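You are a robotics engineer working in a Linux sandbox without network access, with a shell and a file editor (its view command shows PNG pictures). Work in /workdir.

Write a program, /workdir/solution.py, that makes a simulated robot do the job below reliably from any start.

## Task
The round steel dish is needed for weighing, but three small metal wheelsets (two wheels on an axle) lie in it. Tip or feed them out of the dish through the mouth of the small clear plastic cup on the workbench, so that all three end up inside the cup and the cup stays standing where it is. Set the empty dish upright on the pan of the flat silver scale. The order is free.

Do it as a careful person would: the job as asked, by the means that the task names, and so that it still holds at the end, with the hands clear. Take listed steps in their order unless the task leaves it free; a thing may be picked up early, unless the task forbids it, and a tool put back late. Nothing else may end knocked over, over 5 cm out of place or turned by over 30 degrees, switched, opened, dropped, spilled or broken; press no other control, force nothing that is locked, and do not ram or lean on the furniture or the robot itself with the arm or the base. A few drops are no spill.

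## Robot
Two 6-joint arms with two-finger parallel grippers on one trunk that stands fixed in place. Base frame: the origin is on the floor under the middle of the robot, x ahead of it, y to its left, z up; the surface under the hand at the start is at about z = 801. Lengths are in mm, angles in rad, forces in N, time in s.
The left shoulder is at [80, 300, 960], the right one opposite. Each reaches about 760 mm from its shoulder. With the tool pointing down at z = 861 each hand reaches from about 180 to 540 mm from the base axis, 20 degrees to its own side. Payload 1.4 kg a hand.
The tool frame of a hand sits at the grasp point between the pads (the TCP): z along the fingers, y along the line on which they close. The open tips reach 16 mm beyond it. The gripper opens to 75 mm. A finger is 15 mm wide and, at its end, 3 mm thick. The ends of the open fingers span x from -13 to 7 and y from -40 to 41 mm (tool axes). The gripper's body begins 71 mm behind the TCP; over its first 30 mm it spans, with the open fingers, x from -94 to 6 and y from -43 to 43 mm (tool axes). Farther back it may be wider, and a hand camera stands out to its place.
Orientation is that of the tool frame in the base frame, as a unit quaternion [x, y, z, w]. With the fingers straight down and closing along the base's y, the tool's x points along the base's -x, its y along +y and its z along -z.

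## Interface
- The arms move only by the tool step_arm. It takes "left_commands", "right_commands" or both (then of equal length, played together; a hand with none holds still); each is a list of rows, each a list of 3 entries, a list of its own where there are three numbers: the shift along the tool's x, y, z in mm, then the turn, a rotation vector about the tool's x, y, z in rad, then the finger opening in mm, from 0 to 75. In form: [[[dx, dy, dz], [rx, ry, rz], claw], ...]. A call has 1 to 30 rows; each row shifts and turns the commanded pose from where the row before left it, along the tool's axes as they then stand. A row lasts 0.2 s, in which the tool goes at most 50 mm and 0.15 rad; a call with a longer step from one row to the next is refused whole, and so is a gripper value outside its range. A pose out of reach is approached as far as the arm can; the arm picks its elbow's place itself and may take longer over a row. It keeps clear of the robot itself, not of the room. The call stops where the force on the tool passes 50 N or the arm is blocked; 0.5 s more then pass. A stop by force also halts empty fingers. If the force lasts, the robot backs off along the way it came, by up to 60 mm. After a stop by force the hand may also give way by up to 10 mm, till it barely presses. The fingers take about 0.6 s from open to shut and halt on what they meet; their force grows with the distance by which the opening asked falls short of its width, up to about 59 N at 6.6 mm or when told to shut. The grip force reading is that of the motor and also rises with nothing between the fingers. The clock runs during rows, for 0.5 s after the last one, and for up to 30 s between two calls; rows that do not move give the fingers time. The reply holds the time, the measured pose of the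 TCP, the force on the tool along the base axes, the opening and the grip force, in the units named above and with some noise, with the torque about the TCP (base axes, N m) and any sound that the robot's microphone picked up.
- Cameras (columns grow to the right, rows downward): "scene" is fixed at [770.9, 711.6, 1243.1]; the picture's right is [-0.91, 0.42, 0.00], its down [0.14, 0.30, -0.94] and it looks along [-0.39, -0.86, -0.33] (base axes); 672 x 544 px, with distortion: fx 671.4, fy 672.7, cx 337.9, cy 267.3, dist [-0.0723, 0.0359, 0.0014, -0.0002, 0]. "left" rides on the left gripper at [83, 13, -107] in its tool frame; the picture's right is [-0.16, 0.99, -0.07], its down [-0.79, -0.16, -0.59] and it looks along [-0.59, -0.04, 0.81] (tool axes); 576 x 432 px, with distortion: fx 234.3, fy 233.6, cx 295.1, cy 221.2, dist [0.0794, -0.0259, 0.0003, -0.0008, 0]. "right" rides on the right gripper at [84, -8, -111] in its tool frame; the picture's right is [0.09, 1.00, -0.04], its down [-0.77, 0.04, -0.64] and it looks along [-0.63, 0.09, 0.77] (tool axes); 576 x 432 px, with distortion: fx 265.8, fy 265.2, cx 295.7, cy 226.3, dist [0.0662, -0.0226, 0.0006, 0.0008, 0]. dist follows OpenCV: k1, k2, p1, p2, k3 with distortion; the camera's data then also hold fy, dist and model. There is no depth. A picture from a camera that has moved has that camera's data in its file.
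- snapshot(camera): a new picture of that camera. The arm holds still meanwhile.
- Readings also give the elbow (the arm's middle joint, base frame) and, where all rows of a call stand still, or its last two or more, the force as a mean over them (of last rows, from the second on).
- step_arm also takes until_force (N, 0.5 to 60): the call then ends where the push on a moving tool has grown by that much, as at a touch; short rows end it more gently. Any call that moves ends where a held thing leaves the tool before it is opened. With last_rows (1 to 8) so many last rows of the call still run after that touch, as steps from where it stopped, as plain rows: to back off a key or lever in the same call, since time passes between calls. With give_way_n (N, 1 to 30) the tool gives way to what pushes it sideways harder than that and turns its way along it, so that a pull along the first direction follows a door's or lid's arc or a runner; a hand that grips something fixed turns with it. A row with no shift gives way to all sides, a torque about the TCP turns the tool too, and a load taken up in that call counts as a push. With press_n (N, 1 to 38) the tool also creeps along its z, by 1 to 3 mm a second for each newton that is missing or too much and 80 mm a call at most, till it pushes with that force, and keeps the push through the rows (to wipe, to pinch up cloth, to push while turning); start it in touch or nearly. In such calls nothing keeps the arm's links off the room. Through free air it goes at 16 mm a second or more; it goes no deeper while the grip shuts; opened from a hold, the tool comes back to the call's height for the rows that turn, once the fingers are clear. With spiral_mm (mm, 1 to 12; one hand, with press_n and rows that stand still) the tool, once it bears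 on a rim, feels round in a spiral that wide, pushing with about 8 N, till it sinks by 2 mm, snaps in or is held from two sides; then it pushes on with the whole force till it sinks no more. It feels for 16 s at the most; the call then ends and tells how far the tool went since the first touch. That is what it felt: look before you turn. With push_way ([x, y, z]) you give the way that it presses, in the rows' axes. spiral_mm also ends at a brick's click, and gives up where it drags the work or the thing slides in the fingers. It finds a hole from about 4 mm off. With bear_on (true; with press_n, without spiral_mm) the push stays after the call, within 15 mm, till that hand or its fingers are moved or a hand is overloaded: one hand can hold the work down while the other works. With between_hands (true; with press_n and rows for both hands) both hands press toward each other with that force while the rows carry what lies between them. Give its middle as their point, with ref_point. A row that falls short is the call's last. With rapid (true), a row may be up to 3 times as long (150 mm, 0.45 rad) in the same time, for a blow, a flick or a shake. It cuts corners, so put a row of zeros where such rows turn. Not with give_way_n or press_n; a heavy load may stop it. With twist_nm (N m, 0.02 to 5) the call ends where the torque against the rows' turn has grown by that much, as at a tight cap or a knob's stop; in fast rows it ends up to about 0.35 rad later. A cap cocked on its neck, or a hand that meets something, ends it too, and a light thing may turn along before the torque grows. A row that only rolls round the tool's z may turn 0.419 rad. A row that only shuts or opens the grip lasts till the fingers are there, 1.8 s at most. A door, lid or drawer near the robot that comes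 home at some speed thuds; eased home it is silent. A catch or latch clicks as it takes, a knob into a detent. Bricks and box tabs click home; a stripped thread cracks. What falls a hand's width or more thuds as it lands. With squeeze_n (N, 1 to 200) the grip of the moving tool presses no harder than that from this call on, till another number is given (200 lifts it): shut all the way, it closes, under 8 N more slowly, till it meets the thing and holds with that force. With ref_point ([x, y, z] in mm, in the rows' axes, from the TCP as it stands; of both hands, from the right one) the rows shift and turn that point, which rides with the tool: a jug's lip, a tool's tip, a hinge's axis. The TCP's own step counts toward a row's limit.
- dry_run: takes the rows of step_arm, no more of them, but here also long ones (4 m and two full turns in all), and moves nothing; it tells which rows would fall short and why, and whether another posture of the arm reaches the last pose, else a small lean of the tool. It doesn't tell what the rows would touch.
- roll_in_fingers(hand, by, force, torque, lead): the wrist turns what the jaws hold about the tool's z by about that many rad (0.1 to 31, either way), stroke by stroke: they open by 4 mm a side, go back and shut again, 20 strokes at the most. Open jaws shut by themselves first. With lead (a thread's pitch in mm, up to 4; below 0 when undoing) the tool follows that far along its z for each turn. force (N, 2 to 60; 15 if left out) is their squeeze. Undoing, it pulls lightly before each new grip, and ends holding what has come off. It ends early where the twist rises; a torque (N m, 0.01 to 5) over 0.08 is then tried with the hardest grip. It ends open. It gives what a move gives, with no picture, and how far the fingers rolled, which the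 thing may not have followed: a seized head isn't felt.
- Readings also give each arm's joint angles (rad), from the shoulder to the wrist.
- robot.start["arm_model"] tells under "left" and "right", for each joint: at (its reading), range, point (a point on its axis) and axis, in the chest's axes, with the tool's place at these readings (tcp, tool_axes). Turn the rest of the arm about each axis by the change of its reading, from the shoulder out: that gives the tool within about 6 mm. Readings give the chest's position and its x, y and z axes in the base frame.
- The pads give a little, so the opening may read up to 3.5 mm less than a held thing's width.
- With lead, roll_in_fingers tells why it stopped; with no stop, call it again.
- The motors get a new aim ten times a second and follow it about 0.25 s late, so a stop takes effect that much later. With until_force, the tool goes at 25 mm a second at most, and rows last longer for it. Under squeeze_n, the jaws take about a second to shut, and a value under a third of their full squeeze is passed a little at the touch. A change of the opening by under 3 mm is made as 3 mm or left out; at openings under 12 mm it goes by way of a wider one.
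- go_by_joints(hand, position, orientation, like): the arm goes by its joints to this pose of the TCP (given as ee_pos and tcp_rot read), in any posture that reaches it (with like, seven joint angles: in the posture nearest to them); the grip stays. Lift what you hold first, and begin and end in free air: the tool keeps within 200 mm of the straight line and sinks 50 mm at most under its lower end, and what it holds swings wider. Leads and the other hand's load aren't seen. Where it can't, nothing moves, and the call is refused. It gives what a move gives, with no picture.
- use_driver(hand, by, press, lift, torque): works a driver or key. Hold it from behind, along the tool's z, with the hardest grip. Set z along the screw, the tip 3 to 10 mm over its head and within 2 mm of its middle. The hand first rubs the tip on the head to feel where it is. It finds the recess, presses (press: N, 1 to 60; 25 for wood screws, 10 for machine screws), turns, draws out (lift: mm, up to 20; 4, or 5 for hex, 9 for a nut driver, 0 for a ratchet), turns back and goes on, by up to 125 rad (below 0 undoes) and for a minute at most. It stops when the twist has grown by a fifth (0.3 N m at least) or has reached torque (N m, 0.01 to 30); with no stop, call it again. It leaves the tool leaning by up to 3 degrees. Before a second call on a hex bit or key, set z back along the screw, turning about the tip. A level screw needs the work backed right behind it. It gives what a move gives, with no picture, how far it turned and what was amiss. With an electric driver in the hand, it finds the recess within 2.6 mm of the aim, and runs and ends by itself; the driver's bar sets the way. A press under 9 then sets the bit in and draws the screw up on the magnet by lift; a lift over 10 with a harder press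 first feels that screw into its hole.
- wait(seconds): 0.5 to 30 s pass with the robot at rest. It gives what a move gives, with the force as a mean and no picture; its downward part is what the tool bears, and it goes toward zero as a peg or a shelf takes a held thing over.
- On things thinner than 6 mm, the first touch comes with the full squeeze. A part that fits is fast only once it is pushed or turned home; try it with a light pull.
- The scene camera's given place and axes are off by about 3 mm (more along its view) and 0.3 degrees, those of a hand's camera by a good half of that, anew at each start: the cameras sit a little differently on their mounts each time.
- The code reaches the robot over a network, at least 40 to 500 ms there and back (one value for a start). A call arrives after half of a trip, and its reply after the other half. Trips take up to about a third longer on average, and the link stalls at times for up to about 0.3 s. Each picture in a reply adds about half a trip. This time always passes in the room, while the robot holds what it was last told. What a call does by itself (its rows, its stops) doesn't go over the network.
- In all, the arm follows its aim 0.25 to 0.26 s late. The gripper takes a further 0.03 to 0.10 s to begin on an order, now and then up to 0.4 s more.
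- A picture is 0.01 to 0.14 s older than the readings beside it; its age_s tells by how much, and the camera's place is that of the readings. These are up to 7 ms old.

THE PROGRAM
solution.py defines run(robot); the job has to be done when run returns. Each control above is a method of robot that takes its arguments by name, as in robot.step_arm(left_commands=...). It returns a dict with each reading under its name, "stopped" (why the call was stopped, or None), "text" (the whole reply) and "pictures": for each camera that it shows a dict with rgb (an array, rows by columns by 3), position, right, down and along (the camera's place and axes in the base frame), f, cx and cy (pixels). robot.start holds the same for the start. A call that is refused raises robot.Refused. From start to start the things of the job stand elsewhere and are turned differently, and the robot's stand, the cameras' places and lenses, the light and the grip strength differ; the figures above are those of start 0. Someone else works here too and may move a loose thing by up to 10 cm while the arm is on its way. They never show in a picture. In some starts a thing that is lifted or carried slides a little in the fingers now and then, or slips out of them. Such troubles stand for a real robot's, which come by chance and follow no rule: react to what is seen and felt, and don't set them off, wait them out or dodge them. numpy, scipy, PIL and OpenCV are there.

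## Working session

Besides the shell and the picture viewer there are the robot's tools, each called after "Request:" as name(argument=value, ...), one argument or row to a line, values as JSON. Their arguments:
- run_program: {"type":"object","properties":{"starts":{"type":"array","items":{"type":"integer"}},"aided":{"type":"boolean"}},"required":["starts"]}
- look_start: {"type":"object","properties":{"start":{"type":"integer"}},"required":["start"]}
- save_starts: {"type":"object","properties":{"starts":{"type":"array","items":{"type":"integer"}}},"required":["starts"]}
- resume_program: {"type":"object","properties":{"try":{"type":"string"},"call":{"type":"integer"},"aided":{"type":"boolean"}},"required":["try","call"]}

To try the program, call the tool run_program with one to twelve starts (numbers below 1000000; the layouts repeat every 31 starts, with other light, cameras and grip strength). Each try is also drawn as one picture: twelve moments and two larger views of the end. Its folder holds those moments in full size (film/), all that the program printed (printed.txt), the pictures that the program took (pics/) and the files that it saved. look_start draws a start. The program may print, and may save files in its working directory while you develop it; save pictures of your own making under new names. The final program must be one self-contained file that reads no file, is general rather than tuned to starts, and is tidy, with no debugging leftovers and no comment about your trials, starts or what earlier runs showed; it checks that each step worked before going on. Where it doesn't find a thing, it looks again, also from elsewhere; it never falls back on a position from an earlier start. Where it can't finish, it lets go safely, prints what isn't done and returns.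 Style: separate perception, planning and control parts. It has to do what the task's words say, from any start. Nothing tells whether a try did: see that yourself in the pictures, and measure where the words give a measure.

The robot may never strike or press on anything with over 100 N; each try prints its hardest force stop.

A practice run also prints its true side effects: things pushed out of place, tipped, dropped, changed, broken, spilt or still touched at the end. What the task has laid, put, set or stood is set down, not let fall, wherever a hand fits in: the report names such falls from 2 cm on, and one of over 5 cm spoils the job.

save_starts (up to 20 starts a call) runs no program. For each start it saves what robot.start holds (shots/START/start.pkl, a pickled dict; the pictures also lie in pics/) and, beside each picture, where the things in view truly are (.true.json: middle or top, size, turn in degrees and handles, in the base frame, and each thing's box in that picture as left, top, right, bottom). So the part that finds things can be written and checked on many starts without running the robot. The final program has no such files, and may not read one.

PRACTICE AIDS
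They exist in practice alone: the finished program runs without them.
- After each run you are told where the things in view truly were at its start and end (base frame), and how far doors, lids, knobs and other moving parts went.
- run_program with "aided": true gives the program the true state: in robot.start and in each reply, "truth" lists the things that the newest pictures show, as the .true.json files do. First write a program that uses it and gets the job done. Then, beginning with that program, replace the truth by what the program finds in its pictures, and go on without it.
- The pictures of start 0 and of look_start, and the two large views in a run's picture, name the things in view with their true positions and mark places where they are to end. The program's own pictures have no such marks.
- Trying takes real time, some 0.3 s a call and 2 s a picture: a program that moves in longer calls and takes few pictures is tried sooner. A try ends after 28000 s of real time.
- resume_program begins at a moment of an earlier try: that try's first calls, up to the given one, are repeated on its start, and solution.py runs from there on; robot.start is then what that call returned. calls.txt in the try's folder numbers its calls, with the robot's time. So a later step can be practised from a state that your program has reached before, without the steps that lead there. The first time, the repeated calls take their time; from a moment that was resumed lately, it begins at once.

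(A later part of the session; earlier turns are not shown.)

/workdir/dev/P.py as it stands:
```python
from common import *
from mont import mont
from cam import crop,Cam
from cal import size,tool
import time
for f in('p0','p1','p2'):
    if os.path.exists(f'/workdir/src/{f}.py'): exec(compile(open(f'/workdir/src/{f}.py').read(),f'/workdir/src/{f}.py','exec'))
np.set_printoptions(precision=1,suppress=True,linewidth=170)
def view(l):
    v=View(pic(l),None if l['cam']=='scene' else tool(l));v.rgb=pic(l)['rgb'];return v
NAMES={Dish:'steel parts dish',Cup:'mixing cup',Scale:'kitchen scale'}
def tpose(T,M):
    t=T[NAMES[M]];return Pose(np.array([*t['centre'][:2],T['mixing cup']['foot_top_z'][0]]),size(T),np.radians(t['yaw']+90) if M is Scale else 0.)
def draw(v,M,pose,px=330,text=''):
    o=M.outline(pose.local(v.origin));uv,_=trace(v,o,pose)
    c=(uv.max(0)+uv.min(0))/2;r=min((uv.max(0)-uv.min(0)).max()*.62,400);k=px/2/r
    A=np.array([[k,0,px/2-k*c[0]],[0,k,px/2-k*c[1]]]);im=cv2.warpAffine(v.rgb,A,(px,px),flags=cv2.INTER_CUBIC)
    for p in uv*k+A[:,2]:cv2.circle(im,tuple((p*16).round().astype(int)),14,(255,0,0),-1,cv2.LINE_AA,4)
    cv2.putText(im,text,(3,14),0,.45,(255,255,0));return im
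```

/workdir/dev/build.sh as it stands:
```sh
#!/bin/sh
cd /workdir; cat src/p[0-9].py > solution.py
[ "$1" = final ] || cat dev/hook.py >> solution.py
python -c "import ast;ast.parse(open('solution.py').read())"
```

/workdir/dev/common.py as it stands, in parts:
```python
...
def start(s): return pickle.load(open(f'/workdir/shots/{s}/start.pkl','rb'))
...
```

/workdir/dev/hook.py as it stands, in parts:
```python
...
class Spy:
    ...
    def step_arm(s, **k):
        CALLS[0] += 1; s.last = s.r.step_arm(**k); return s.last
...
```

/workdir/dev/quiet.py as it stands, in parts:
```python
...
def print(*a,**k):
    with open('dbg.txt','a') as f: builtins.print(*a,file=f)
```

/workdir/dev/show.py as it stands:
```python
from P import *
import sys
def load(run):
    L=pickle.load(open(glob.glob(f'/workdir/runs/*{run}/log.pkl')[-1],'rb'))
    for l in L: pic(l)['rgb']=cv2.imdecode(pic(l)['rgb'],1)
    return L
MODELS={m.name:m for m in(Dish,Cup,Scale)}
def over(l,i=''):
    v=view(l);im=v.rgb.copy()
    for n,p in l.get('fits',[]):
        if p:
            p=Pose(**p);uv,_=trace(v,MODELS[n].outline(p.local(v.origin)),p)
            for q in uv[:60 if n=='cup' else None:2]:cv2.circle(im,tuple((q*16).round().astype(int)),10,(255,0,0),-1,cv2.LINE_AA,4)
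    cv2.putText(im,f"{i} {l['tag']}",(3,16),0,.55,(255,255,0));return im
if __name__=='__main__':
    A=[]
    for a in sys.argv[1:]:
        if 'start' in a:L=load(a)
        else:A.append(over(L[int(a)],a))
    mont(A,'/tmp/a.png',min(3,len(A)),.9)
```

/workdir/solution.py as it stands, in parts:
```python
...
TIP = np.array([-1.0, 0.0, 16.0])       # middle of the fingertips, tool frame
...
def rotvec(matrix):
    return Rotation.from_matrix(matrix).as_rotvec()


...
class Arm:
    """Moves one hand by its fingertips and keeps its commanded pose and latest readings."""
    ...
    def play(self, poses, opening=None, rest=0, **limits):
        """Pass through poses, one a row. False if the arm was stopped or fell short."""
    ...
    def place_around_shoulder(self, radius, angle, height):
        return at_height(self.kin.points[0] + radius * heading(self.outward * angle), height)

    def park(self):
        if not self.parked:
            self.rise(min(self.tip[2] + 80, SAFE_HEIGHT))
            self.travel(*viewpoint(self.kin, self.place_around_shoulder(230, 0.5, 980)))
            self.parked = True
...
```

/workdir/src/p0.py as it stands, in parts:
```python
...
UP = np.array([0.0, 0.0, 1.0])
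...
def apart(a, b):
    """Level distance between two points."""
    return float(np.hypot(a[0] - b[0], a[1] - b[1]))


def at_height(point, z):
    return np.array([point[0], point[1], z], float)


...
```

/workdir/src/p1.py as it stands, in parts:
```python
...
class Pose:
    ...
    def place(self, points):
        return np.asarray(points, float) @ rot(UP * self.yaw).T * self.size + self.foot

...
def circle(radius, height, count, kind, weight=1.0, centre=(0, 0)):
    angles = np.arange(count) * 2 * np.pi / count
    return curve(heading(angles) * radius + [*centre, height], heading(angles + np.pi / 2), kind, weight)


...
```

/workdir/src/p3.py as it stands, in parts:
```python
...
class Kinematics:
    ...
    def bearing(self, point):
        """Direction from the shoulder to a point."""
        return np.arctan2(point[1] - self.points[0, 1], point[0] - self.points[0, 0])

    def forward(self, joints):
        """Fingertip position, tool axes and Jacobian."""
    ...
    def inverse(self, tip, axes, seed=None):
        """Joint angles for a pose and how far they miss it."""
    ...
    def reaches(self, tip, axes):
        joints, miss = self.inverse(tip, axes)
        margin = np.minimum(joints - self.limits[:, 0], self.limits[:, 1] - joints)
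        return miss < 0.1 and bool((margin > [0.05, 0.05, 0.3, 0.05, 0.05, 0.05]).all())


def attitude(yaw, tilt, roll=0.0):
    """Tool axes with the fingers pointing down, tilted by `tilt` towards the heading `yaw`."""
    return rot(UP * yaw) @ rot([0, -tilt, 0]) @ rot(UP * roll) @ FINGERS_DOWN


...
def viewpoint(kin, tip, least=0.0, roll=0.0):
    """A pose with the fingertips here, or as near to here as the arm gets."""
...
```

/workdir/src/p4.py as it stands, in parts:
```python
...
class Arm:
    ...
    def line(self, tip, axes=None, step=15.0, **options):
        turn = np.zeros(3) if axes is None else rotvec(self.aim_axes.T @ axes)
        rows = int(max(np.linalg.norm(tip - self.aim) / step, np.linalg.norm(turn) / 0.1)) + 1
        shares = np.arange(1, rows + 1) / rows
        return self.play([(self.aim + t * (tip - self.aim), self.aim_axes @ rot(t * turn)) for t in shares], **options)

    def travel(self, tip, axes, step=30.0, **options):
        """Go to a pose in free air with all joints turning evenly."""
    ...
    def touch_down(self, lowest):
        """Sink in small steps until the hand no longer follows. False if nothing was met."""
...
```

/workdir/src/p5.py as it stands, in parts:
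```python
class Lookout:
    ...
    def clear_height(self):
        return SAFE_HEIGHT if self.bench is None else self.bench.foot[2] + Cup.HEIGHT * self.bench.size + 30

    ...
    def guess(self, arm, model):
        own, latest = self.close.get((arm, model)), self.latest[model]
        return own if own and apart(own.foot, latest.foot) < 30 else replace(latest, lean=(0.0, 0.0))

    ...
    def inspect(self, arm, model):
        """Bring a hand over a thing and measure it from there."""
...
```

```bash
cd /workdir; python - <<'E'
import pickle,numpy as np,cv2
np.set_printoptions(precision=2,suppress=True,linewidth=170)
L=pickle.load(open('runs/009_start10/m.pkl','rb'))
im=np.full((900,1500,3),255,np.uint8)
for ri,rows in enumerate((1,3,6)):
    a=np.array([l[2] for l in L if l[0]==rows]);b=np.array([l[3] for l in L if l[0]==rows])
    d=b[:,:3]-a[:,:3];m=b[:,3:6]-a[:,3:6];print(rows,'move err',(m-d).mean(0),(m-d).std(0),'abs err',(b[:,3:6]-b[:,:3]).mean(0),(b[:,3:6]-b[:,:3]).std(0))
    for j in range(5):
        dq=(b[:,6+j]-a[:,6+j])*1e3;e=(a[:,6+j]-a[:,12+j])*1e3;mq=(b[:,12+j]-a[:,12+j])*1e3
        X=np.c_[dq,e,np.tanh(dq),dq*0+1];c=np.linalg.lstsq(X,mq,rcond=None)[0];print('  j',j+1,c,'%.1f'%(mq-X@c).std(),'sd dq %.1f e %.1f'%(dq.std(),e.std()))
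        k=140/max(abs(dq+e).max(),abs(mq).max());o=np.array([150+300*j,150+300*ri])
        cv2.line(im,o-[140,0],o+[140,0],0);cv2.line(im,o-[0,140],o+[0,140],0);cv2.putText(im,'%.0f'%(140/k),o+[110,15],0,.4,0)
        for x,y,z in zip(dq+e,mq,dq):cv2.circle(im,(o+[x*k,-y*k]).astype(int),2,(255,0,0) if z>0 else (0,0,255),-1)
cv2.imwrite('/tmp/a.png',im)
E
```

```text
1 move err [-0.04  0.06 -0.76] [0.91 0.82 4.04] abs err [-0.73 -0.85 -0.21] [1.22 2.09 5.16]
  j 1 [ 0.51  0.12 -0.02  0.32] 1.0 sd dq 2.5 e 3.0
  j 2 [ 0.48  0.38 -1.4   2.12] 4.6 sd dq 10.8 e 11.8
  j 3 [ 0.99  0.38 -3.08 -2.09] 5.6 sd dq 26.2 e 7.9
  j 4 [ 1.01  0.37 -3.34  2.24] 3.7 sd dq 19.6 e 5.1
  j 5 [0.43 0.41 0.45 3.59] 0.9 sd dq 0.7 e 1.2
3 move err [-0.01  0.15 -0.68] [0.96 0.81 3.95] abs err [-0.75 -0.51  0.05] [1.09 1.83 4.31]
  j 1 [0.61 0.11 0.03 0.12] 1.1 sd dq 3.2 e 3.2
  j 2 [ 0.39  0.28 -0.89  1.44] 3.9 sd dq 10.5 e 12.4
  j 3 [ 1.04  0.22 -5.9   1.11] 5.9 sd dq 26.5 e 11.6
  j 4 [ 1.04  0.34 -6.62 -0.81] 3.8 sd dq 19.1 e 7.4
  j 5 [0.29 0.25 0.15 2.06] 0.9 sd dq 0.9 e 1.7
6 move err [-0.06  0.09 -0.63] [1.03 0.75 3.52] abs err [-0.73 -1.06 -0.55] [1.27 1.6  4.08]
  j 1 [ 0.61  0.1  -0.14  0.26] 1.0 sd dq 2.9 e 2.7
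  j 2 [ 0.58  0.35 -1.53  2.02] 4.4 sd dq 10.3 e 10.5
  j 3 [ 1.04  0.31 -4.14 -1.94] 7.9 sd dq 27.2 e 12.5
  j 4 [ 1.    0.3  -1.58  2.74] 4.4 sd dq 20.4 e 6.5
  j 5 [0.34 0.24 0.1  2.21] 0.9 sd dq 0.8 e 1.5
```

View /tmp/a.png

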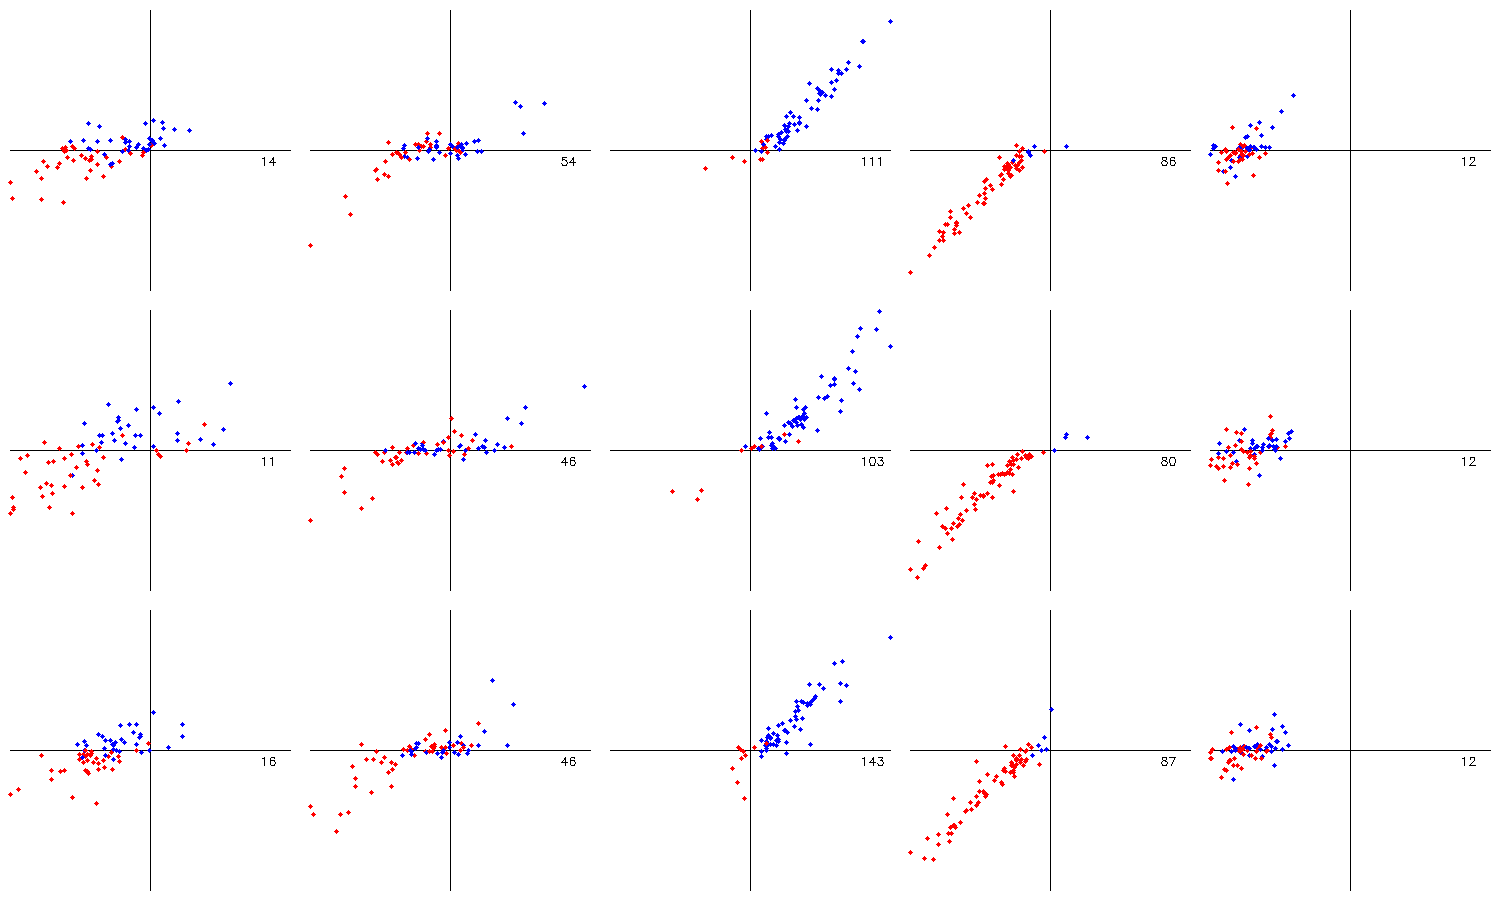

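```bash
cd /workdir; cat > dev/ed.py <<'E'
def sub(f,*pairs):
    p=f'/workdir/src/{f}.py';s=open(p).read()
    for a,b in zip(pairs[::2],pairs[1::2]):
        if isinstance(a,tuple):
            i=s.index(a[0]);j=s.index(a[1],i+1) if a[1] else len(s);s=s[:i]+b+s[j:]
        else:
            assert a in s,a
            s=s.replace(a,b)
    open(p,'w').write(s)
E
cd dev; python - <<'E'
from ed import sub
sub('p4',('    def settle(','    def touch_down('),'''    def nudge(self, shift, axes=None, **options):
        """A small move from where the hand is. Joints lag in their friction, so each is led by that much."""
        here = self.kin.inverse(self.tip, self.axes, self.joints)[0]
        goal = self.kin.inverse(self.tip + shift, self.axes if axes is None else axes, here)[0]
        lead = self.kin.inverse(self.aim, self.aim_axes, here)[0] - here
        if not self.loaded:
            way = np.sign(goal - here)
            lead = np.where((abs(goal - here) > 0.002) & (way * lead < FRICTION), way * FRICTION, lead)
        return self.line(*self.kin.forward(goal + lead)[:2], **options)

    def settle(self, tip, axes=None, level=1.5, **options):
        """Close in on a position until the readings are there. False if they don't get near."""
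        for attempt in range(5):
            miss = tip - self.tip
            if attempt and np.hypot(*miss[:2]) < level and abs(miss[2]) < 3:
                break
            if not self.nudge(miss, None if attempt else axes, **options) or np.linalg.norm(self.aim - self.tip) > 28:
                break
        return apart(tip, self.tip) < level + 3 and abs(tip[2] - self.tip[2]) < 7

''',
'''        joints = np.array(self.reply[f"{self.side}_joint angles"])[self.kin.used]
''','','self.aim_axes, joints)','self.aim_axes, self.joints)',
'''    def view(self):''','''    @property
    def joints(self):
        return np.array(self.reply[f"{self.side}_joint angles"])[self.kin.used]

    def view(self):''',
'if not self.line(self.aim - 2.5 * UP):','if not self.nudge(-2.5 * UP):',
'        self.parked = False\n','        self.parked = self.loaded = False\n',
'on any bench\n','on any bench\nFRICTION = np.array([0.0, 0.011, 0.009, 0.007, -1, -1])\n')
sub('p3','def finger_points(','''def plan_look(kin, point, height):
    """A pose with the fingertips at a height from which the camera sees a point clear of the fingers."""
    for tilt in np.arange(0, 0.9, 0.04):
        axes = attitude(kin.bearing(point), tilt)
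        eye, sight = axes @ EYE, axes @ SIGHT
        tip = point - eye + sight * (height + eye[2] - point[2]) / sight[2]
        if kin.reaches(tip, axes):
            return tip, axes
    return viewpoint(kin, at_height(point, height))


def finger_points(''','WALL_SLOPE = ','EYE, SIGHT = np.array([83.0, 0, -123]), np.array([-0.34, 0, 1])     # roughly, from the fingertips\nWALL_SLOPE = ')
sub('p5',"beyond, above, tilt = {Dish: (20, 105, 0), Cup: (0, 100, 0.2), Scale: (30, 190, 0)}[model]","above = {Dish: 95, Cup: 90, Scale: 160}[model]",
("                tip = guess.foot + beyond","                view = arm.view()"),'''                height = max(guess.foot[2] + above, self.clear_height())
                arm.travel(*plan_look(arm.kin, guess.place(UP * model.HEIGHT), height), rest=1)
''',
"        cup, _ = self.lookout.inspect(arm, Cup)\n        for _ in range(5):","        cup = self.lookout.guess(arm, Cup)\n        for _ in range(5):",
"            arm.settle(plan[0] + 30 * UP, plan[1], rest=1)\n","            arm.travel(plan[0] + 38 * UP, plan[1], step=20, rest=1)\n",
"apart(seen.foot, cup.foot) < 4","apart(seen.foot, cup.foot) < 8",
"        arm.settle(tip + 20 * UP, level=1.0)\n        arm.settle(tip + 10 * UP, step=8)\n","        arm.settle(tip + 16 * UP, level=1.0, step=8)\n",
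"            dish, view = self.lookout.inspect(arm, Dish)\n","            if (arm, Cup) not in self.lookout.close:\n                self.lookout.inspect(arm, Cup)\n            dish, view = self.lookout.inspect(arm, Dish)\n",
"        arm.line(arm.aim + 30 * UP)\n        arm.view()\n","        arm.line(arm.aim + 30 * UP)\n        self.lookout.inspect(arm, Cup)\n")
E
./build.sh
```

```text
(no output)
```

Request:
run_program(
  starts=[0,3],
  aided=true,
)

```text
start 0: the program ran to its end; ended at 238 s after 149 calls; force stops 0; side effects: none; picture: runs/010_start0/film.png
truly, at the start (base frame, mm): spare wheelset middle [487.0, 180.0, 821.0], turned -81.0 degrees; mixing cup middle [431.0, -22.0, 827.0], turned -16.0 degrees; spare wheelset middle [496.0, 123.0, 821.0], turned -81.0 degrees; spare wheelset middle [451.0, 145.0, 821.0], turned -81.0 degrees; steel parts dish middle [476.0, 149.0, 823.0], turned -81.0 degrees; kitchen scale pan top [489.0, -273.0, 820.0], turned -102.0 degrees; kitchen scale tare button middle [372.0, -306.0, 821.0], slid to -0.0 (shut 0.0, open 2.0); kitchen scale middle [471.0, -269.0, 810.0], turned -102.0 degrees; soldering iron cord middle [707.0, -239.0, 805.0]; sound decoder middle [742.0, 458.0, 863.0], turned -75.0 degrees; motor flywheel middle [741.0, 460.0, 847.0], turned to 0.0 degrees (shut 0.0, open 360.0); locomotive chassis middle [742.0, 455.0, 842.0], turned -75.0 degrees; wire harness middle [732.0, 502.0, 879.0], turned to -0.0 degrees (shut -100.0, open 0.0); harness socket middle [731.0, 508.0, 893.0], turned to -25.0 degrees (shut -25.0, open 90.0); front truck middle [724.0, 524.0, 829.0], turned to -0.0 degrees (shut 0.0, open 4.0); soldering iron middle [778.0, -121.0, 840.0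], turned 2.0 degrees
truly, at the end (base frame, mm): spare wheelset middle [429.0, -24.0, 811.0], turned -74.0 degrees; mixing cup middle [432.0, -24.0, 827.0], turned -16.0 degrees; spare wheelset middle [428.0, -21.0, 812.0], turned -155.0 degrees; spare wheelset middle [437.0, -31.0, 811.0], turned -54.0 degrees; steel parts dish middle [484.0, -271.0, 841.0], turned -122.0 degrees; kitchen scale pan top [489.0, -273.0, 820.0], turned -102.0 degrees; kitchen scale tare button middle [372.0, -306.0, 821.0], slid to -0.0 (shut 0.0, open 2.0); kitchen scale middle [471.0, -269.0, 810.0], turned -102.0 degrees; steel probe middle [654.0, 413.0, 804.0], turned -82.0 degrees
truly, parts that move: kitchen scale tare button slides from 0 (shut) to 2 (open) mm: -0 at the start, -0 to -0 on the way, -0 at the end; motor flywheel turns from 0 (shut) to 360 (open) degrees: 0 at the start, 0 to 0 on the way, 0 at the end; wire harness turns from -100 (shut) to 0 (open) degrees: -0 at the start, -0 to -0 on the way, -0 at the end; harness socket turns from -25 (shut) to 90 (open) degrees: -25 at the start, -25 to -25 on the way, -25 at the end; front truck turns from 0 (shut) to 4 (open) degrees: -0 at the start, -0 to -0 on the way, -0 at the end; rear coupler turns from 0 (shut) to 18 (open) degrees: -0 at the start, -0 to -0 on the way, -0 at the end; rear truck turns from 0 (shut) to 4 (open) degrees: 0 at the start, 0 to 0 on the way, 0 at the end; rear truck trailing wheelset turns from 0 (shut) to 360 (open) degrees: 0 at the start, 0 to 0 on the way, 0 at the end
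3 True

start 3: the program ran to its end; ended at 164 s after 128 calls; force stops 0; side effects: none; picture: runs/010_start3/film.png
truly, at the start (base frame, mm): spare wheelset middle [575.0, 231.0, 857.0], turned -109.0 degrees; mixing cup middle [450.0, 66.0, 863.0], turned 167.0 degrees; spare wheelset middle [556.0, 175.0, 857.0], turned -109.0 degrees; spare wheelset middle [525.0, 217.0, 857.0], turned -109.0 degrees; steel parts dish middle [550.0, 208.0, 858.0], turned -109.0 degrees; kitchen scale pan top [531.0, -203.0, 855.0], turned -94.0 degrees; kitchen scale tare button middle [417.0, -254.0, 856.0], slid to -0.0 (shut 0.0, open 2.0); kitchen scale middle [512.0, -202.0, 845.0], turned -94.0 degrees; soldering iron cord middle [766.0, -210.0, 840.0]; steel probe middle [750.0, 433.0, 839.0], turned -100.0 degrees
truly, at the end (base frame, mm): spare wheelset middle [441.0, 64.0, 846.0], turned -139.0 degrees; mixing cup middle [446.0, 70.0, 863.0], turned 167.0 degrees; spare wheelset middle [450.0, 77.0, 848.0], turned 99.0 degrees; steel parts dish middle [550.0, 207.0, 858.0], turned -108.0 degrees; kitchen scale pan top [531.0, -203.0, 855.0], turned -94.0 degrees; kitchen scale tare button middle [417.0, -254.0, 856.0], slid to -0.0 (shut 0.0, open 2.0); kitchen scale middle [512.0, -202.0, 845.0], turned -94.0 degrees
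truly, parts that move: kitchen scale tare button slides from 0 (shut) to 2 (open) mm: -0 at the start, -0 to -0 on the way, -0 at the end; rear truck turns from 0 (shut) to 4 (open) degrees: 0 at the start, 0 to 0 on the way, 0 at the end; motor flywheel turns from 0 (shut) to 360 (open) degrees: 0 at the start, 0 to 0 on the way, 0 at the end; top pedestal drawer slides from 0 (shut) to 482 (open) mm: 0 at the start, 0 to 0 on the way, 0 at the end; rear coupler turns from 0 (shut) to 18 (open) degrees: -0 at the start, -0 to -0 on the way, -0 at the end; rear truck trailing wheelset turns from 0 (shut) to 360 (open) degrees: 0 at the start, 0 to 0 on the way, 0 at the end
Stopped: row 1 steps farther than a row can; nothing moved
3 False
```

```bash
cd /workdir; cat > dev/lg.sh <<'E'
#!/bin/sh
# lg.sh run from-pattern nlines
sed -n "/$2/,\$p" /workdir/runs/$1/dbg.txt | head -${3:-40} | sed -E 's/ F \[[^]]*\]//; s/ t[0-9]+ / /; s/line<//; s/nudge<//; s/view<//; s/ s[01]\.[0-9]+//; s/ yaw-?0 / /; s/  +/ /g; s/\[ /[/g' | cut -c1-${4:-150}
E
chmod +x dev/lg.sh; dev/lg.sh 010_start0 plan_carry 60 | sed -E 's/ w\[[^]]*\](\^[0-9]+)?//g'; dev/lg.sh 010_start3 'view<pick' 30; grep -o "c[0-9]* .*cup\[[^]]*\]" runs/010_start3/dbg.txt | awk '{printf "%s %s; ",$1,$NF}'; tail -22 runs/010_start3/dbg.txt | cut -c1-130 | grep -v "^  "
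```

```text
plan_carry RimGrip(offset=0, flip=1, tilt=0.15)
 r c115 travel<inspect [450.8 -22.8 903.9] err [-0.9 -0.9 3.8] tilt10 gap 75.0 
PIC 30 right c116 inspect<carry cup[432,-24,827] dish[476,149,823] scale[471,-269,810]
find cup [435.3 -21.1 803.2] lean[-1.2 -1.3] sc0.87
 r c117 travel<inspect [479.7 145.4 902.7] err [0.3 -2.5 4.1] tilt34 gap 75.0 
PIC 31 right c118 inspect<carry cup[432,-24,827] dish[476,149,823] scale[471,-269,810]
find dish [477.1 156.3 805.9] lean[-0.9 -1.7] sc0.96
plan_carry RimGrip(offset=0, flip=1, tilt=0.15)
 r c119 travel<carry [426.6 92.3 886.3] err [0.2 -3.3 -7.9] tilt21 gap 24.4 
PIC 32 right c120 carry<weigh_dish cup[432,-24,827] dish[476,149,823] scale[471,-269,810]
find dish [474.5 157.1 804.4] lean[0.2 -1.7] sc0.96
 r c121 nudge [422.7 94.4 856.9] err [0.5 -2.1 -5.7] tilt23 gap 24.4 
PIC 33 right c122 carry<weigh_dish cup[432,-24,827] dish[476,149,823] scale[471,-269,810]
find dish [475.1 157.4 805.4] lean[-0.4 -2. ] sc0.94
 r c123 nudge [426.6 101. 839.9] err [-0.9 -4.7 1.2] tilt23 gap 24.4 
 r c124 nudge [432.7 110.6 832.3] err [1.1 -2.9 2.4] tilt24 gap 24.4 
 r c125 nudge [426.8 106. 823.6] err [0.1 -2.4 -9.6] tilt24 gap 24.4 
 r c126 nudge [427.4 105.2 827.8] err [-2.8 -4.3 -14.3] tilt23 gap 24.4 
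 r c127 nudge [429.2 107.5 830.9] err [0.7 0.2 3.6] tilt23 gap 24.4 
 r c128 carry<weigh_dish [428.7 106.2 830.5] err [0.2 -1. 3.2] tilt23 gap 4.6 
PIC 34 right c129 carry<weigh_dish cup[432,-24,827] dish[472,151,825]^3 scale[471,-269,810]
find dish [470.9 159.7 805.6] lean[-0.3 -4.1] sc0.94
 r c130 carry [416.8 92. 845.3] err [-11.8 -15.3 -30.5] tilt18 gap 4.4 
PIC 35 right c131 carry<weigh_dish cup[432,-24,827] dish[459,136,832]^4 scale[471,-269,810]
find dish [459.1 145.6 820.3] lean[-4.3 -0.6] sc0.93
 r c133 carry<weigh_dish [405.6 -278.8 862.4] err [-17.2 -1.7 -16. ] tilt20 gap 4.4 
PIC 36 right c134 carry<weigh_dish cup[432,-24,827] dish[470,-273,856]^1 scale[471,-269,810]
find dish [472.8 -270.5 836.1] lean[-2.3 0.4] sc0.94
find scale [474.5 -264.5 800.6] yaw-11 lean[-2.2 -1.8] sc0.50
PIC 37 scene c135 scene<carry<weigh_dish cup[432,-24,827] dish[470,-273,856]^1 scale[471,-269,8
 r c136 nudge [420.7 -277. 847.9] err [-16. -1.3 -7.2] tilt19 gap 4.4 
 r c137 nudge [418.5 -276.9 849.4] err [-8.1 0.3 -5.2] tilt18 gap 4.4 
 r c138 nudge [419.1 -277.4 850.7] err [-6.1 0.7 -0.9] tilt17 gap 4.4 
 r c139 nudge [419.5 -277.2 851.6] err [-6.2 1. -0. ] tilt17 gap 4.4 
 r c140 nudge [420.2 -277.5 852.8] err [-4.1 1.1 2.4] tilt16 gap 4.4 
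 r c141 nudge [420. -277.3 852.2] err [1.3 1.9 8.5] tilt16 gap 4.4 
 r c142 nudge [420. -277.5 851.3] err [1.3 1.7 10.1] tilt16 gap 4.4 
PIC 38 right c143 carry<weigh_dish cup[432,-24,827] dish[485,-271,844]^4 scale[471,-269,810]
 r c144 carry [419.9 -277.5 850.7] err [1.2 1.7 5.5] tilt16 gap 23.6 
 r c145 carry [403.3 -285.3 880.4] err [-2.6 0.1 -6.8] tilt15 gap 23.6 
 r c146 carry [404.1 -285.2 910.4] err [-1.8 0.1 -6.8] tilt15 gap 23.6 
 r c147 travel<inspect [455.4 -264.8 961.3] err [-0.6 1.4 0.6] tilt5 gap 23.6 
PIC 39 right c148 inspect<weigh_dish cup[432,-24,827] dish[484,-271,841] scale[471,-269,810]
find scale [475.1 -269.6 797.4] yaw-11 lean[-2.5 -0.2] sc0.64
find dish [488.7 -279.2 814.4] lean[0.2 -0.9] sc0.86
 r c149 travel<park [263. -410.3 978.6] err [1.2 0.2 -1.4] tilt1 gap 23.6 
cpu 36.97102297599999
PIC 6 left c16 pick<feed_wheelsets w[575,231,857] cup[450,66,863] w[556,175,857] w[525,217,857] dish[550,208,858] scale[512,-202,845]
find dish [553.9 212.4 839.6] lean[-0.5 -2. ] sc0.89
wheelsets [581. 233.3] y160 135; [529.9 220.9] y160 91; [555.5 182.2] y155 52;
 l c17 travel<pick [587.1 230.1 902.9] err [-1.6 -0.4 1.6] tilt19 gap 25.0 
 l c18 nudge [587.5 231. 866.7] err [-2. -0.1 -8.9] tilt18 gap 25.0 
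 l c19 nudge [589.7 230.7 874.7] err [1.6 -0.2 5.7] tilt19 gap 25.0 
 l c20 nudge [586.3 230.3 856.6] err [-2.7 -0.2 -8.5] tilt18 gap 25.0 
 l c21 nudge [591.2 230.2 868.9] err [3.2 -0.9 9.9] tilt19 gap 25.0 
 l c22 nudge [590.2 230. 862.1] err [0.6 -0.9 -3.6] tilt19 gap 25.0 
 l c23 nudge [587.5 229.5 856.9] err [-2. -1.5 -6.2] tilt18 gap 25.0 
 l c24 nudge [587.8 230.2 856.3] err [-1.7 -0.7 -4.3] tilt18 gap 25.0 
 l c25 nudge [587.9 230.2 856.2] err [-1.6 -0.7 -1.9] tilt18 gap 25.0 
 l c26 pick [588.9 230.6 860.3] err [-0.6 -0.4 -2.8] tilt19 gap 10.2 
 l c27 pick [591.2 232.2 916.8] err [0. 0. 0.] tilt20 gap 10.2 STOP None["row 5 (row 5: the arm can't take that pose from this posture; short by 5.0 m
 l c28 travel<release [449.6 59.5 917.5] err [-2.7 -0.3 -5.7] tilt19 gap 10.2 
PIC 7 left c29 release<feed_wheelsets w[440,74,913]^26 cup[450,66,863] w[556,175,857]^1 w[525,217,857]^1 dish[550,208,858] scale[512,-202,845]
find cup [450.8 60.3 841.8] lean[-1.1 -2.6] sc0.81
 l c30 nudge [452.7 59. 896.8] err [-2. -0.9 2.6] tilt18 gap 10.2 
 l c31 nudge [450.7 59.5 901.2] err [-4.3 -0.4 -3.8] tilt17 gap 10.2 
 l c32 nudge [452.7 58. 905.7] err [-3.4 -2. 4. ] tilt18 gap 10.2 
 l c33 nudge [451.5 58.9 898.1] err [-2.1 -3.8 5.9] tilt17 gap 10.2 
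 l c34 nudge [451.4 59.8 901.6] err [-4.2 -2.6 1.7] tilt16 gap 10.2 
 l c35 nudge [451.6 60.5 886. ] err [-2.7 -2.9 6.9] tilt16 gap 10.2 
 l c36 nudge [450.1 61. 882.8] err [-4.8 -1.3 1.6] tilt15 gap 10.2 
 l c37 nudge [453.5 58.9 886.6] err [-3.2 -1.9 2. ] tilt15 gap 10.2 
PIC 8 left c38 release<feed_wheelsets w[443,72,884]^27 cup[448,67,863] w[556,175,857]^1 w[525,217,857]^1 dish[550,208,858] scale[512,-202,845]
find cup [451.4 62.8 838.6] lean[-0.9 -2.4] sc0.81
 l c39 release<feed_wheelsets [453.9 58.6 886.4] err [-2.9 -2.2 1.7] tilt15 gap 16.3 
 l c40 release [452.8 60. 907.9] err [-4. -0.8 -1.8] tilt14 gap 16.3 
 l c41 release [453.2 58.8 944.5] err [-3.6 -2. 4.9] tilt15 gap 16.3 
c5 cup[450,66,863]; c7 cup[450,66,863]; c9 cup[450,66,863]; c10 cup[450,66,863]; c12 cup[450,66,863]; c14 cup[450,66,863]; c16 cup[450,66,863]; c29 cup[450,66,863]; c38 cup[448,67,863]; c43 cup[446,68,863]; c45 cup[446,68,863]; c47 cup[446,68,863]; c59 cup[446,68,863]; c66 cup[446,68,863]; c71 cup[447,69,863]; c73 cup[447,69,863]; c75 cup[447,69,863]; c88 cup[447,69,863]; c93 cup[447,69,863]; c98 cup[446,70,863]; c100 cup[446,70,863]; c101 cup[446,70,863]; c105 cup[446,70,863]; c108 cup[446,70,863]; c110 cup[446,70,863]; c112 cup[446,70,863]; c118 cup[446,70,863]; c123 cup[446,70,863]; c125 cup[446,70,863]; PIC 25 left c112 view<carry<weigh_dish w[441,64,846]^96 cup[446,70,863] w[451,73,846]^28 w[450,77,848]^116 dish[550,207,858] scale
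find dish [549.3 200.8 838.6] s1.032 yaw-0 lean[ 1.  -1.4] sc0.97
PIC 26 left c118 view<carry<weigh_dish w[441,64,846]^96 cup[446,70,863] w[451,73,846]^28 w[450,77,848]^116 dish[550,207,858] scale
find dish [547.2 198.4 838.6] s1.032 yaw-0 lean[ 0.1 -0.6] sc0.94
PIC 27 left c123 view<carry<weigh_dish w[441,64,846]^96 cup[446,70,863] w[451,73,846]^28 w[450,77,848]^116 dish[550,207,858] scale
find dish None
PIC 28 left c125 view<carry<weigh_dish w[441,64,846]^96 cup[446,70,863] w[451,73,846]^28 w[450,77,848]^116 dish[550,207,858] scale
find dish [544.  201.  836.6] s1.032 yaw-0 lean[ 0.2 -1.3] sc0.73
cpu 21.605679748
```

```bash
cd /workdir; dev/lg.sh 010_start3 'PIC 26' 30 | sed -E 's/ w\[[^]]*\](\^[0-9]+)?//g'; cd dev; python show.py 010_start0 33 36 39 010_start3 26 27 28
```

```text
PIC 26 left c118 carry<weigh_dish cup[446,70,863] dish[550,207,858] scale[512,-202,845]
find dish [547.2 198.4 838.6] lean[0.1 -0.6] sc0.94
 l c119 nudge [451.6 216.4 874.4] err [-23.7 0.4 5.7] tilt10 gap 24.3 
 l c120 nudge [451.7 217.1 875.7] err [-29.2 0.5 5.9] tilt12 gap 24.0 
 l c121 nudge [452. 217.4 876.3] err [-36.1 -0.8 16.1] tilt16 gap 24.0 
 l c122 carry<weigh_dish [461.3 215.8 867.9] err [-26.8 -2.4 7.7] tilt15 gap 0.0 
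PIC 27 left c123 carry<weigh_dish cup[446,70,863] dish[550,207,858] scale[512,-202,845]
find dish None
 l c124 carry [465.9 216. 880.9] err [0. 0. 0.] tilt14 gap 0.0 STOP None['row 4 (row 4: joint 4 at its end (1 is at the shoulder); short by 9.0 mm and
PIC 28 left c125 carry<weigh_dish cup[446,70,863] dish[550,207,858] scale[512,-202,845]
find dish [544. 201. 836.6] lean[0.2 -1.3] sc0.73
 l c127 rise [467.3 216. 881.9] err [0. 0. 0.] tilt14 gap 0.0 STOP None['row 1 (row 1: joint 4 at its end (1 is at the shoulder); short by 17.0 mm and
 l c128 travel<park [260.1 411. 981. ] err [-1.7 0.6 1. ] tilt1 gap 0.0 
cpu 21.605679748
```

View /tmp/a.png

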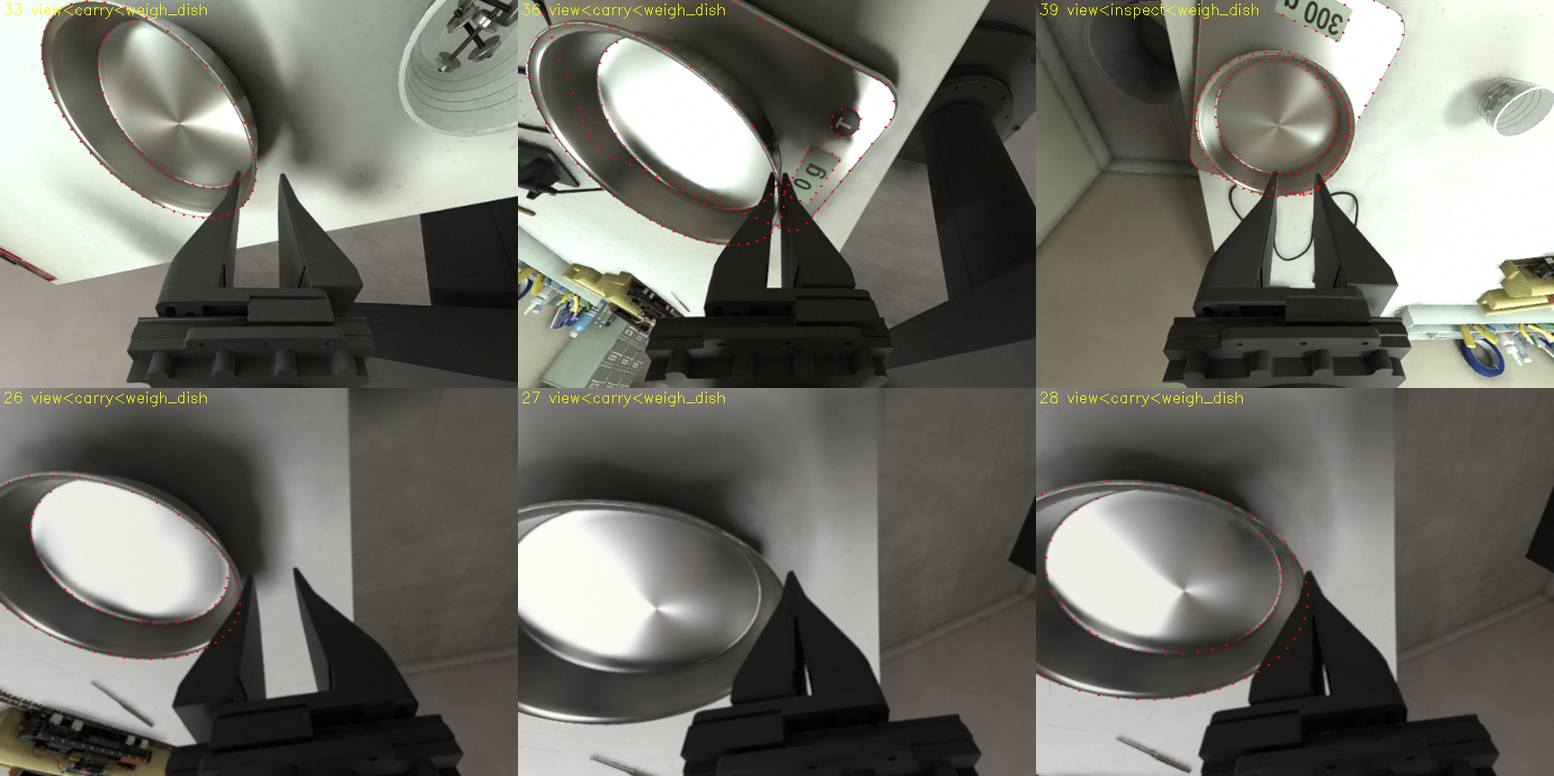

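```bash
cd /workdir; dev/lg.sh 010_start3 'PIC 25' 9 400 | sed -E 's/ w\[[^]]*\](\^[0-9]+)?//g'; cd dev; python - <<'E'
from show import *
L=load('010_start3')
for i in(25,26,27):print(L[i]['read']['left_joint angles'],L[i]['read']['left_contact_force'])
m=start(3)['arm_model']['left'];print(m)
E
```

```text
PIC 25 left c112 carry<weigh_dish cup[446,70,863] dish[550,207,858] scale[512,-202,845]
find dish [549.3 200.8 838.6] lean[1. -1.4] sc0.97
 l c113 nudge [462.8 212.3 893.4] err [-18.9 2.1 5.3] tilt23 gap 24.3 
 l c114 nudge [446.5 215.3 891. ] err [-21. 2.1 4.6] tilt19 gap 24.3 
 l c115 nudge [446.3 215.3 888.4] err [-20.7 1.6 4.4] tilt15 gap 24.3 
 l c116 nudge [446.6 215.2 891.2] err [-20.8 1. 5.1] tilt11 gap 24.3 
 l c117 nudge [446.8 216.1 890.9] err [-20.5 1.4 5.4] tilt9 gap 24.3 
PIC 26 left c118 carry<weigh_dish cup[446,70,863] dish[550,207,858] scale[512,-202,845]
find dish [547.2 198.4 838.6] lean[0.1 -0.6] sc0.94
[0.171, 0.22, 0.0, 1.751, 0.869, 1.721, 1.55] [3.9, -1.3, 1.7]
[0.18, 0.473, 0.0, 1.511, 1.126, 1.73, 1.543] [-6.6, 2.0, -2.0]
[0.173, 0.833, 0.0, 1.04, 1.484, 1.726, 1.518] [-2.1, -0.4, 0.7]
{'at': [-0.00105, 0.46757, 0.0, 1.62682, 1.04283, 1.57568, -0.00436], 'range': [[-2.58309, 3.01942], [-1.53589, 2.05949], [0.0, 0.0], [0.03491, 3.05433], [-1.53589, 1.53589], [0.03491, 3.10669], [-2.05949, 2.05949]], 'point': [[60.0, 300.0, -40.9], [80.0, 300.0, 0.0], [80.0, 300.0, 0.0], [199.0, 300.1, 235.7], [441.2, 300.4, 165.1], [481.0, 300.5, 91.3], [441.6, 300.6, 55.8]], 'axis': [[0.0, 0.0, -1.0], [-0.0011, 1.0, 0.0], [0.0, 0.0, 0.0], [-0.0011, 1.0, 0.0], [-0.0011, 1.0, 0.0], [1.0, 0.0011, 0.0042], [-0.0042, -0.005, 1.0]], 'slides': [False, False, False, False, False, False, False], 'tcp': [398.2, 301.4, -75.4], 'tool_axes': [[-1.0, 0.0033, -0.0042], [0.0033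, 1.0, 0.005], [0.0042, 0.005, -1.0]]}
```

```bash
cd /workdir; grep -E "^   l .*(travel|STOP)" runs/010_start3/dbg.txt | sed -E 's/ F \[[^]]*\]//; s/ t[0-9]+ / /; s/  +/ /g' | cut -c1-330
```

```text
 l c2 travel<park [262.4 409.3 980.7] err [ 0.6 -1. 0.7] tilt1 gap 74.9 
 l c6 travel<inspect [542. 222.3 967. ] err [8.2 0.8 7. ] tilt16 gap 74.9 
 l c8 travel<inspect [565.8 205.8 940.6] err [0.5 0.9 2.2] tilt18 gap 74.9 
 l c11 travel<inspect [462.2 67.4 910.4] err [-0.2 2.3 -6.2] tilt6 gap 74.9 
 l c13 travel<inspect [562.4 207. 942. ] err [-3.8 0.9 3.3] tilt18 gap 74.9 
 l c15 travel<pick [587.8 228.1 907.3] err [-1.6 -0.5 5.9] tilt20 gap 55.0 
 l c17 travel<pick [587.1 230.1 902.9] err [-1.6 -0.4 1.6] tilt19 gap 25.0 
 l c27 line<pick [591.2 232.2 916.8] err [0. 0. 0.] tilt20 gap 10.2 STOP None["row 5 (row 5: the arm can't take that pose from this posture; short by 5.0 mm and 0.0 rad)"]
 l c28 travel<release [449.6 59.5 917.5] err [-2.7 -0.3 -5.7] tilt19 gap 10.2 
 l c42 travel<inspect [467.5 50.4 930.7] err [-4. -0.2 2.1] tilt11 gap 16.3 
 l c44 travel<inspect [563.5 207.8 936.1] err [-1.6 -2.6 1.5] tilt18 gap 74.9 
 l c46 travel<pick [563.9 175.1 893. ] err [-2.8 1.3 -6.9] tilt18 gap 55.0 
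 l c48 travel<pick [566.4 168.5 902.4] err [-0.9 -1.3 2.5] tilt18 gap 27.2 
 l c57 line<pick [557.4 173.8 907.9] err [0. 0. 0.] tilt14 gap 10.6 STOP None['row 6 (row 6: joint 4 at its end (1 is at the shoulder); short by 13.0 mm and 0.0 rad)']
 l c58 travel<release [448.5 61.9 917.3] err [-1. -1.4 -6.4] tilt18 gap 10.6 
 l c70 travel<inspect [469.5 49.8 926.8] err [-0.2 0.3 0.2] tilt11 gap 15.7 
 l c72 travel<inspect [565.3 203.6 935.1] err [-1.5 -1.1 0.2] tilt18 gap 74.9 
 l c74 travel<pick [536.2 216.5 891.8] err [-4. -2.1 -7.9] tilt11 gap 55.0 
 l c76 travel<pick [535.1 215.1 893.6] err [-2. -0.3 -6.1] tilt11 gap 43.2 
 l c86 line<pick [550. 216.5 909.9] err [0. 0. 0.] tilt11 gap 10.6 STOP None['row 6 (row 6: joint 4 at its end (1 is at the shoulder); short by 8.0 mm and 0.0 rad)']
 l c87 travel<release [432.4 65.6 922.2] err [-18.1 3.1 -0.7] tilt15 gap 10.6 
 l c97 travel<inspect [454. 56.2 936.1] err [-15.7 3.8 5.6] tilt9 gap 15.7 
 l c99 travel<inspect [547.8 208.4 928.7] err [-18.1 1.8 -5.1] tilt14 gap 74.9 
 l c102 travel<rise [551.1 207.7 958.1] err [-14.8 1.1 -8.9] tilt18 gap 74.9 
 l c103 travel<park [252.9 408.9 997.5] err [-8.9 -1.5 17.5] tilt4 gap 74.9 
 l c107 travel<inspect [450.5 53. 937.5] err [-16.5 0.4 7.6] tilt9 gap 74.9 
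 l c109 travel<inspect [548. 207.6 934.7] err [-17.7 0.1 1. ] tilt14 gap 74.9 
 l c111 travel<carry [455.3 216.3 928.8] err [-17.6 -1.1 -0.7] tilt19 gap 24.3 
 l c124 line<carry [465.9 216. 880.9] err [0. 0. 0.] tilt14 gap 0.0 STOP None['row 4 (row 4: joint 4 at its end (1 is at the shoulder); short by 9.0 mm and 0.0 rad)']
 l c127 line<rise [467.3 216. 881.9] err [0. 0. 0.] tilt14 gap 0.0 STOP None['row 1 (row 1: joint 4 at its end (1 is at the shoulder); short by 17.0 mm and 0.0 rad)']
 l c128 travel<park [260.1 411. 981. ] err [-1.7 0.6 1. ] tilt1 gap 0.0 
```

```bash
cd /workdir; cat src/p[0-4].py > solution.py; cat >> solution.py <<'E'
np.set_printoptions(precision=1,suppress=True)
def run(robot):
    A=Arm(robot,'left');A.park()
    def st(t):print(t,A.reply['clock'],A.tip-A.aim,np.degrees(rotvec(A.axes@A.aim_axes.T)))
    print({k:v for k,v in robot.dry_run(left_commands=[[[0,0,0],[0,0,0],75]]).items() if k not in('truth','text')})
    def anchor():
        A.reply=robot.go_by_joints(hand='left',position=(A.aim-A.aim_axes@TIP).tolist(),orientation=Rotation.from_matrix(A.aim_axes).as_quat().tolist(),like=A.reply['left_joint angles']);st('anchor')
    st('park');anchor();print(A.reply['text'][:200],[k for k in A.reply if 'left' not in k and 'right' not in k])
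    tip=A.place_around_shoulder(430,0.15,900);ax=attitude(A.kin.bearing(tip),.2)
    A.travel(tip,ax);st('travel')
    robot.step_arm(left_commands=[[[10,10,-10],[0,0.05,0],75]]);A.play([],rest=1);st('offset');anchor()
    A.play([],rest=1);st('rest');A.line(A.aim+30*UP);st('up');A.line(A.aim-30*UP);st('down');A.park();st('park')
    A.travel(tip,ax);st('travel');anchor();A.park();st('park')
E
```

```text
(no output)
```

Request:
run_program(
  starts=[10],
  aided=true,
)

```text
start 10: the program ran to its end; ended at 23 s after 16 calls; force stops 0; side effects: none; picture: runs/011_start10/film.png
truly, at the start (base frame, mm): spare wheelset middle [496.0, 214.0, 738.0], turned -82.0 degrees; mixing cup middle [384.0, 103.0, 744.0], turned -2.0 degrees; spare wheelset middle [503.0, 163.0, 738.0], turned -82.0 degrees; spare wheelset middle [463.0, 184.0, 738.0], turned -82.0 degrees; steel parts dish middle [486.0, 187.0, 740.0], turned -82.0 degrees; kitchen scale pan top [514.0, -198.0, 737.0], turned -70.0 degrees; kitchen scale middle [498.0, -204.0, 728.0], turned -70.0 degrees; kitchen scale tare button middle [441.0, -280.0, 738.0], slid to -0.0 (shut 0.0, open 2.0)
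truly, at the end (base frame, mm): spare wheelset middle [496.0, 214.0, 738.0], turned -82.0 degrees; mixing cup middle [384.0, 103.0, 744.0], turned -2.0 degrees; spare wheelset middle [503.0, 163.0, 738.0], turned -82.0 degrees; spare wheelset middle [463.0, 184.0, 738.0], turned -82.0 degrees; steel parts dish middle [486.0, 187.0, 740.0], turned -82.0 degrees; kitchen scale pan top [514.0, -198.0, 737.0], turned -70.0 degrees; kitchen scale middle [498.0, -204.0, 728.0], turned -70.0 degrees; kitchen scale tare button middle [441.0, -280.0, 738.0], slid to -0.0 (shut 0.0, open 2.0)
truly, parts that move: kitchen scale tare button slides from 0 (shut) to 2 (open) mm: -0 at the start, -0 to -0 on the way, -0 at the end; harness socket turns from -25 (shut) to 90 (open) degrees: -25 at the start, -25 to -25 on the way, -25 at the end; motor flywheel turns from 0 (shut) to 360 (open) degrees: 0 at the start, 0 to 0 on the way, 0 at the end; front truck turns from 0 (shut) to 4 (open) degrees: -0 at the start, -0 to -0 on the way, -0 at the end
{'stopped': None, 'every row is in reach': '', 'pictures': {}}
park 2.2 [1.2 0.2 2.2] [0.1 0.5 0.2]
anchor 3.3 [ 0.1 -0.5 -0.2] [-0.1  0.8  0.2]
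clock: 3.3
left_ee_pos: [261.4, 409.3, 995.8]
left_tcp_rot: [-0.249, 0.969, 0.001, -0.007]
left_contact_force: [2.6, 0.6, 1.4]
left_moment: [0.03, 0.05, 0.01]
left_finger_gap: 75.0
left_grip_force: 0. ['stopped', 'text', 'clock', 'chest position', 'chest axes', 'truth', 'pictures']
travel 5.8 [-1.4  2.1  4.2] [-0.2  0.   0.5]
offset 7.6 [-13.1   6.1   9.1] [-0.4  2.7  0. ]
anchor 8.5 [-0.4  2.9  1.1] [-0.1  0.1 -0.1]
rest 9.4 [-0.5  2.9  1.3] [-0.1  0.1 -0.1]
up 10.6 [-1.4  1.9 -1.9] [-0.1  0.3 -0.2]
down 11.9 [0.2 2.  1.9] [-0.   0.1 -0.2]
park 15.7 [2.8 1.5 0.2] [-0.   0.1 -0.4]
travel 18.2 [-2.4  0.4  2.9] [-0.2  0.   0.3]
anchor 19.1 [-2.4  0.4  2.9] [-0.2  0.   0.3]
park 22.8 [ 2.6 -0.9 -1.4] [-0.1  0.3 -0.4]
```

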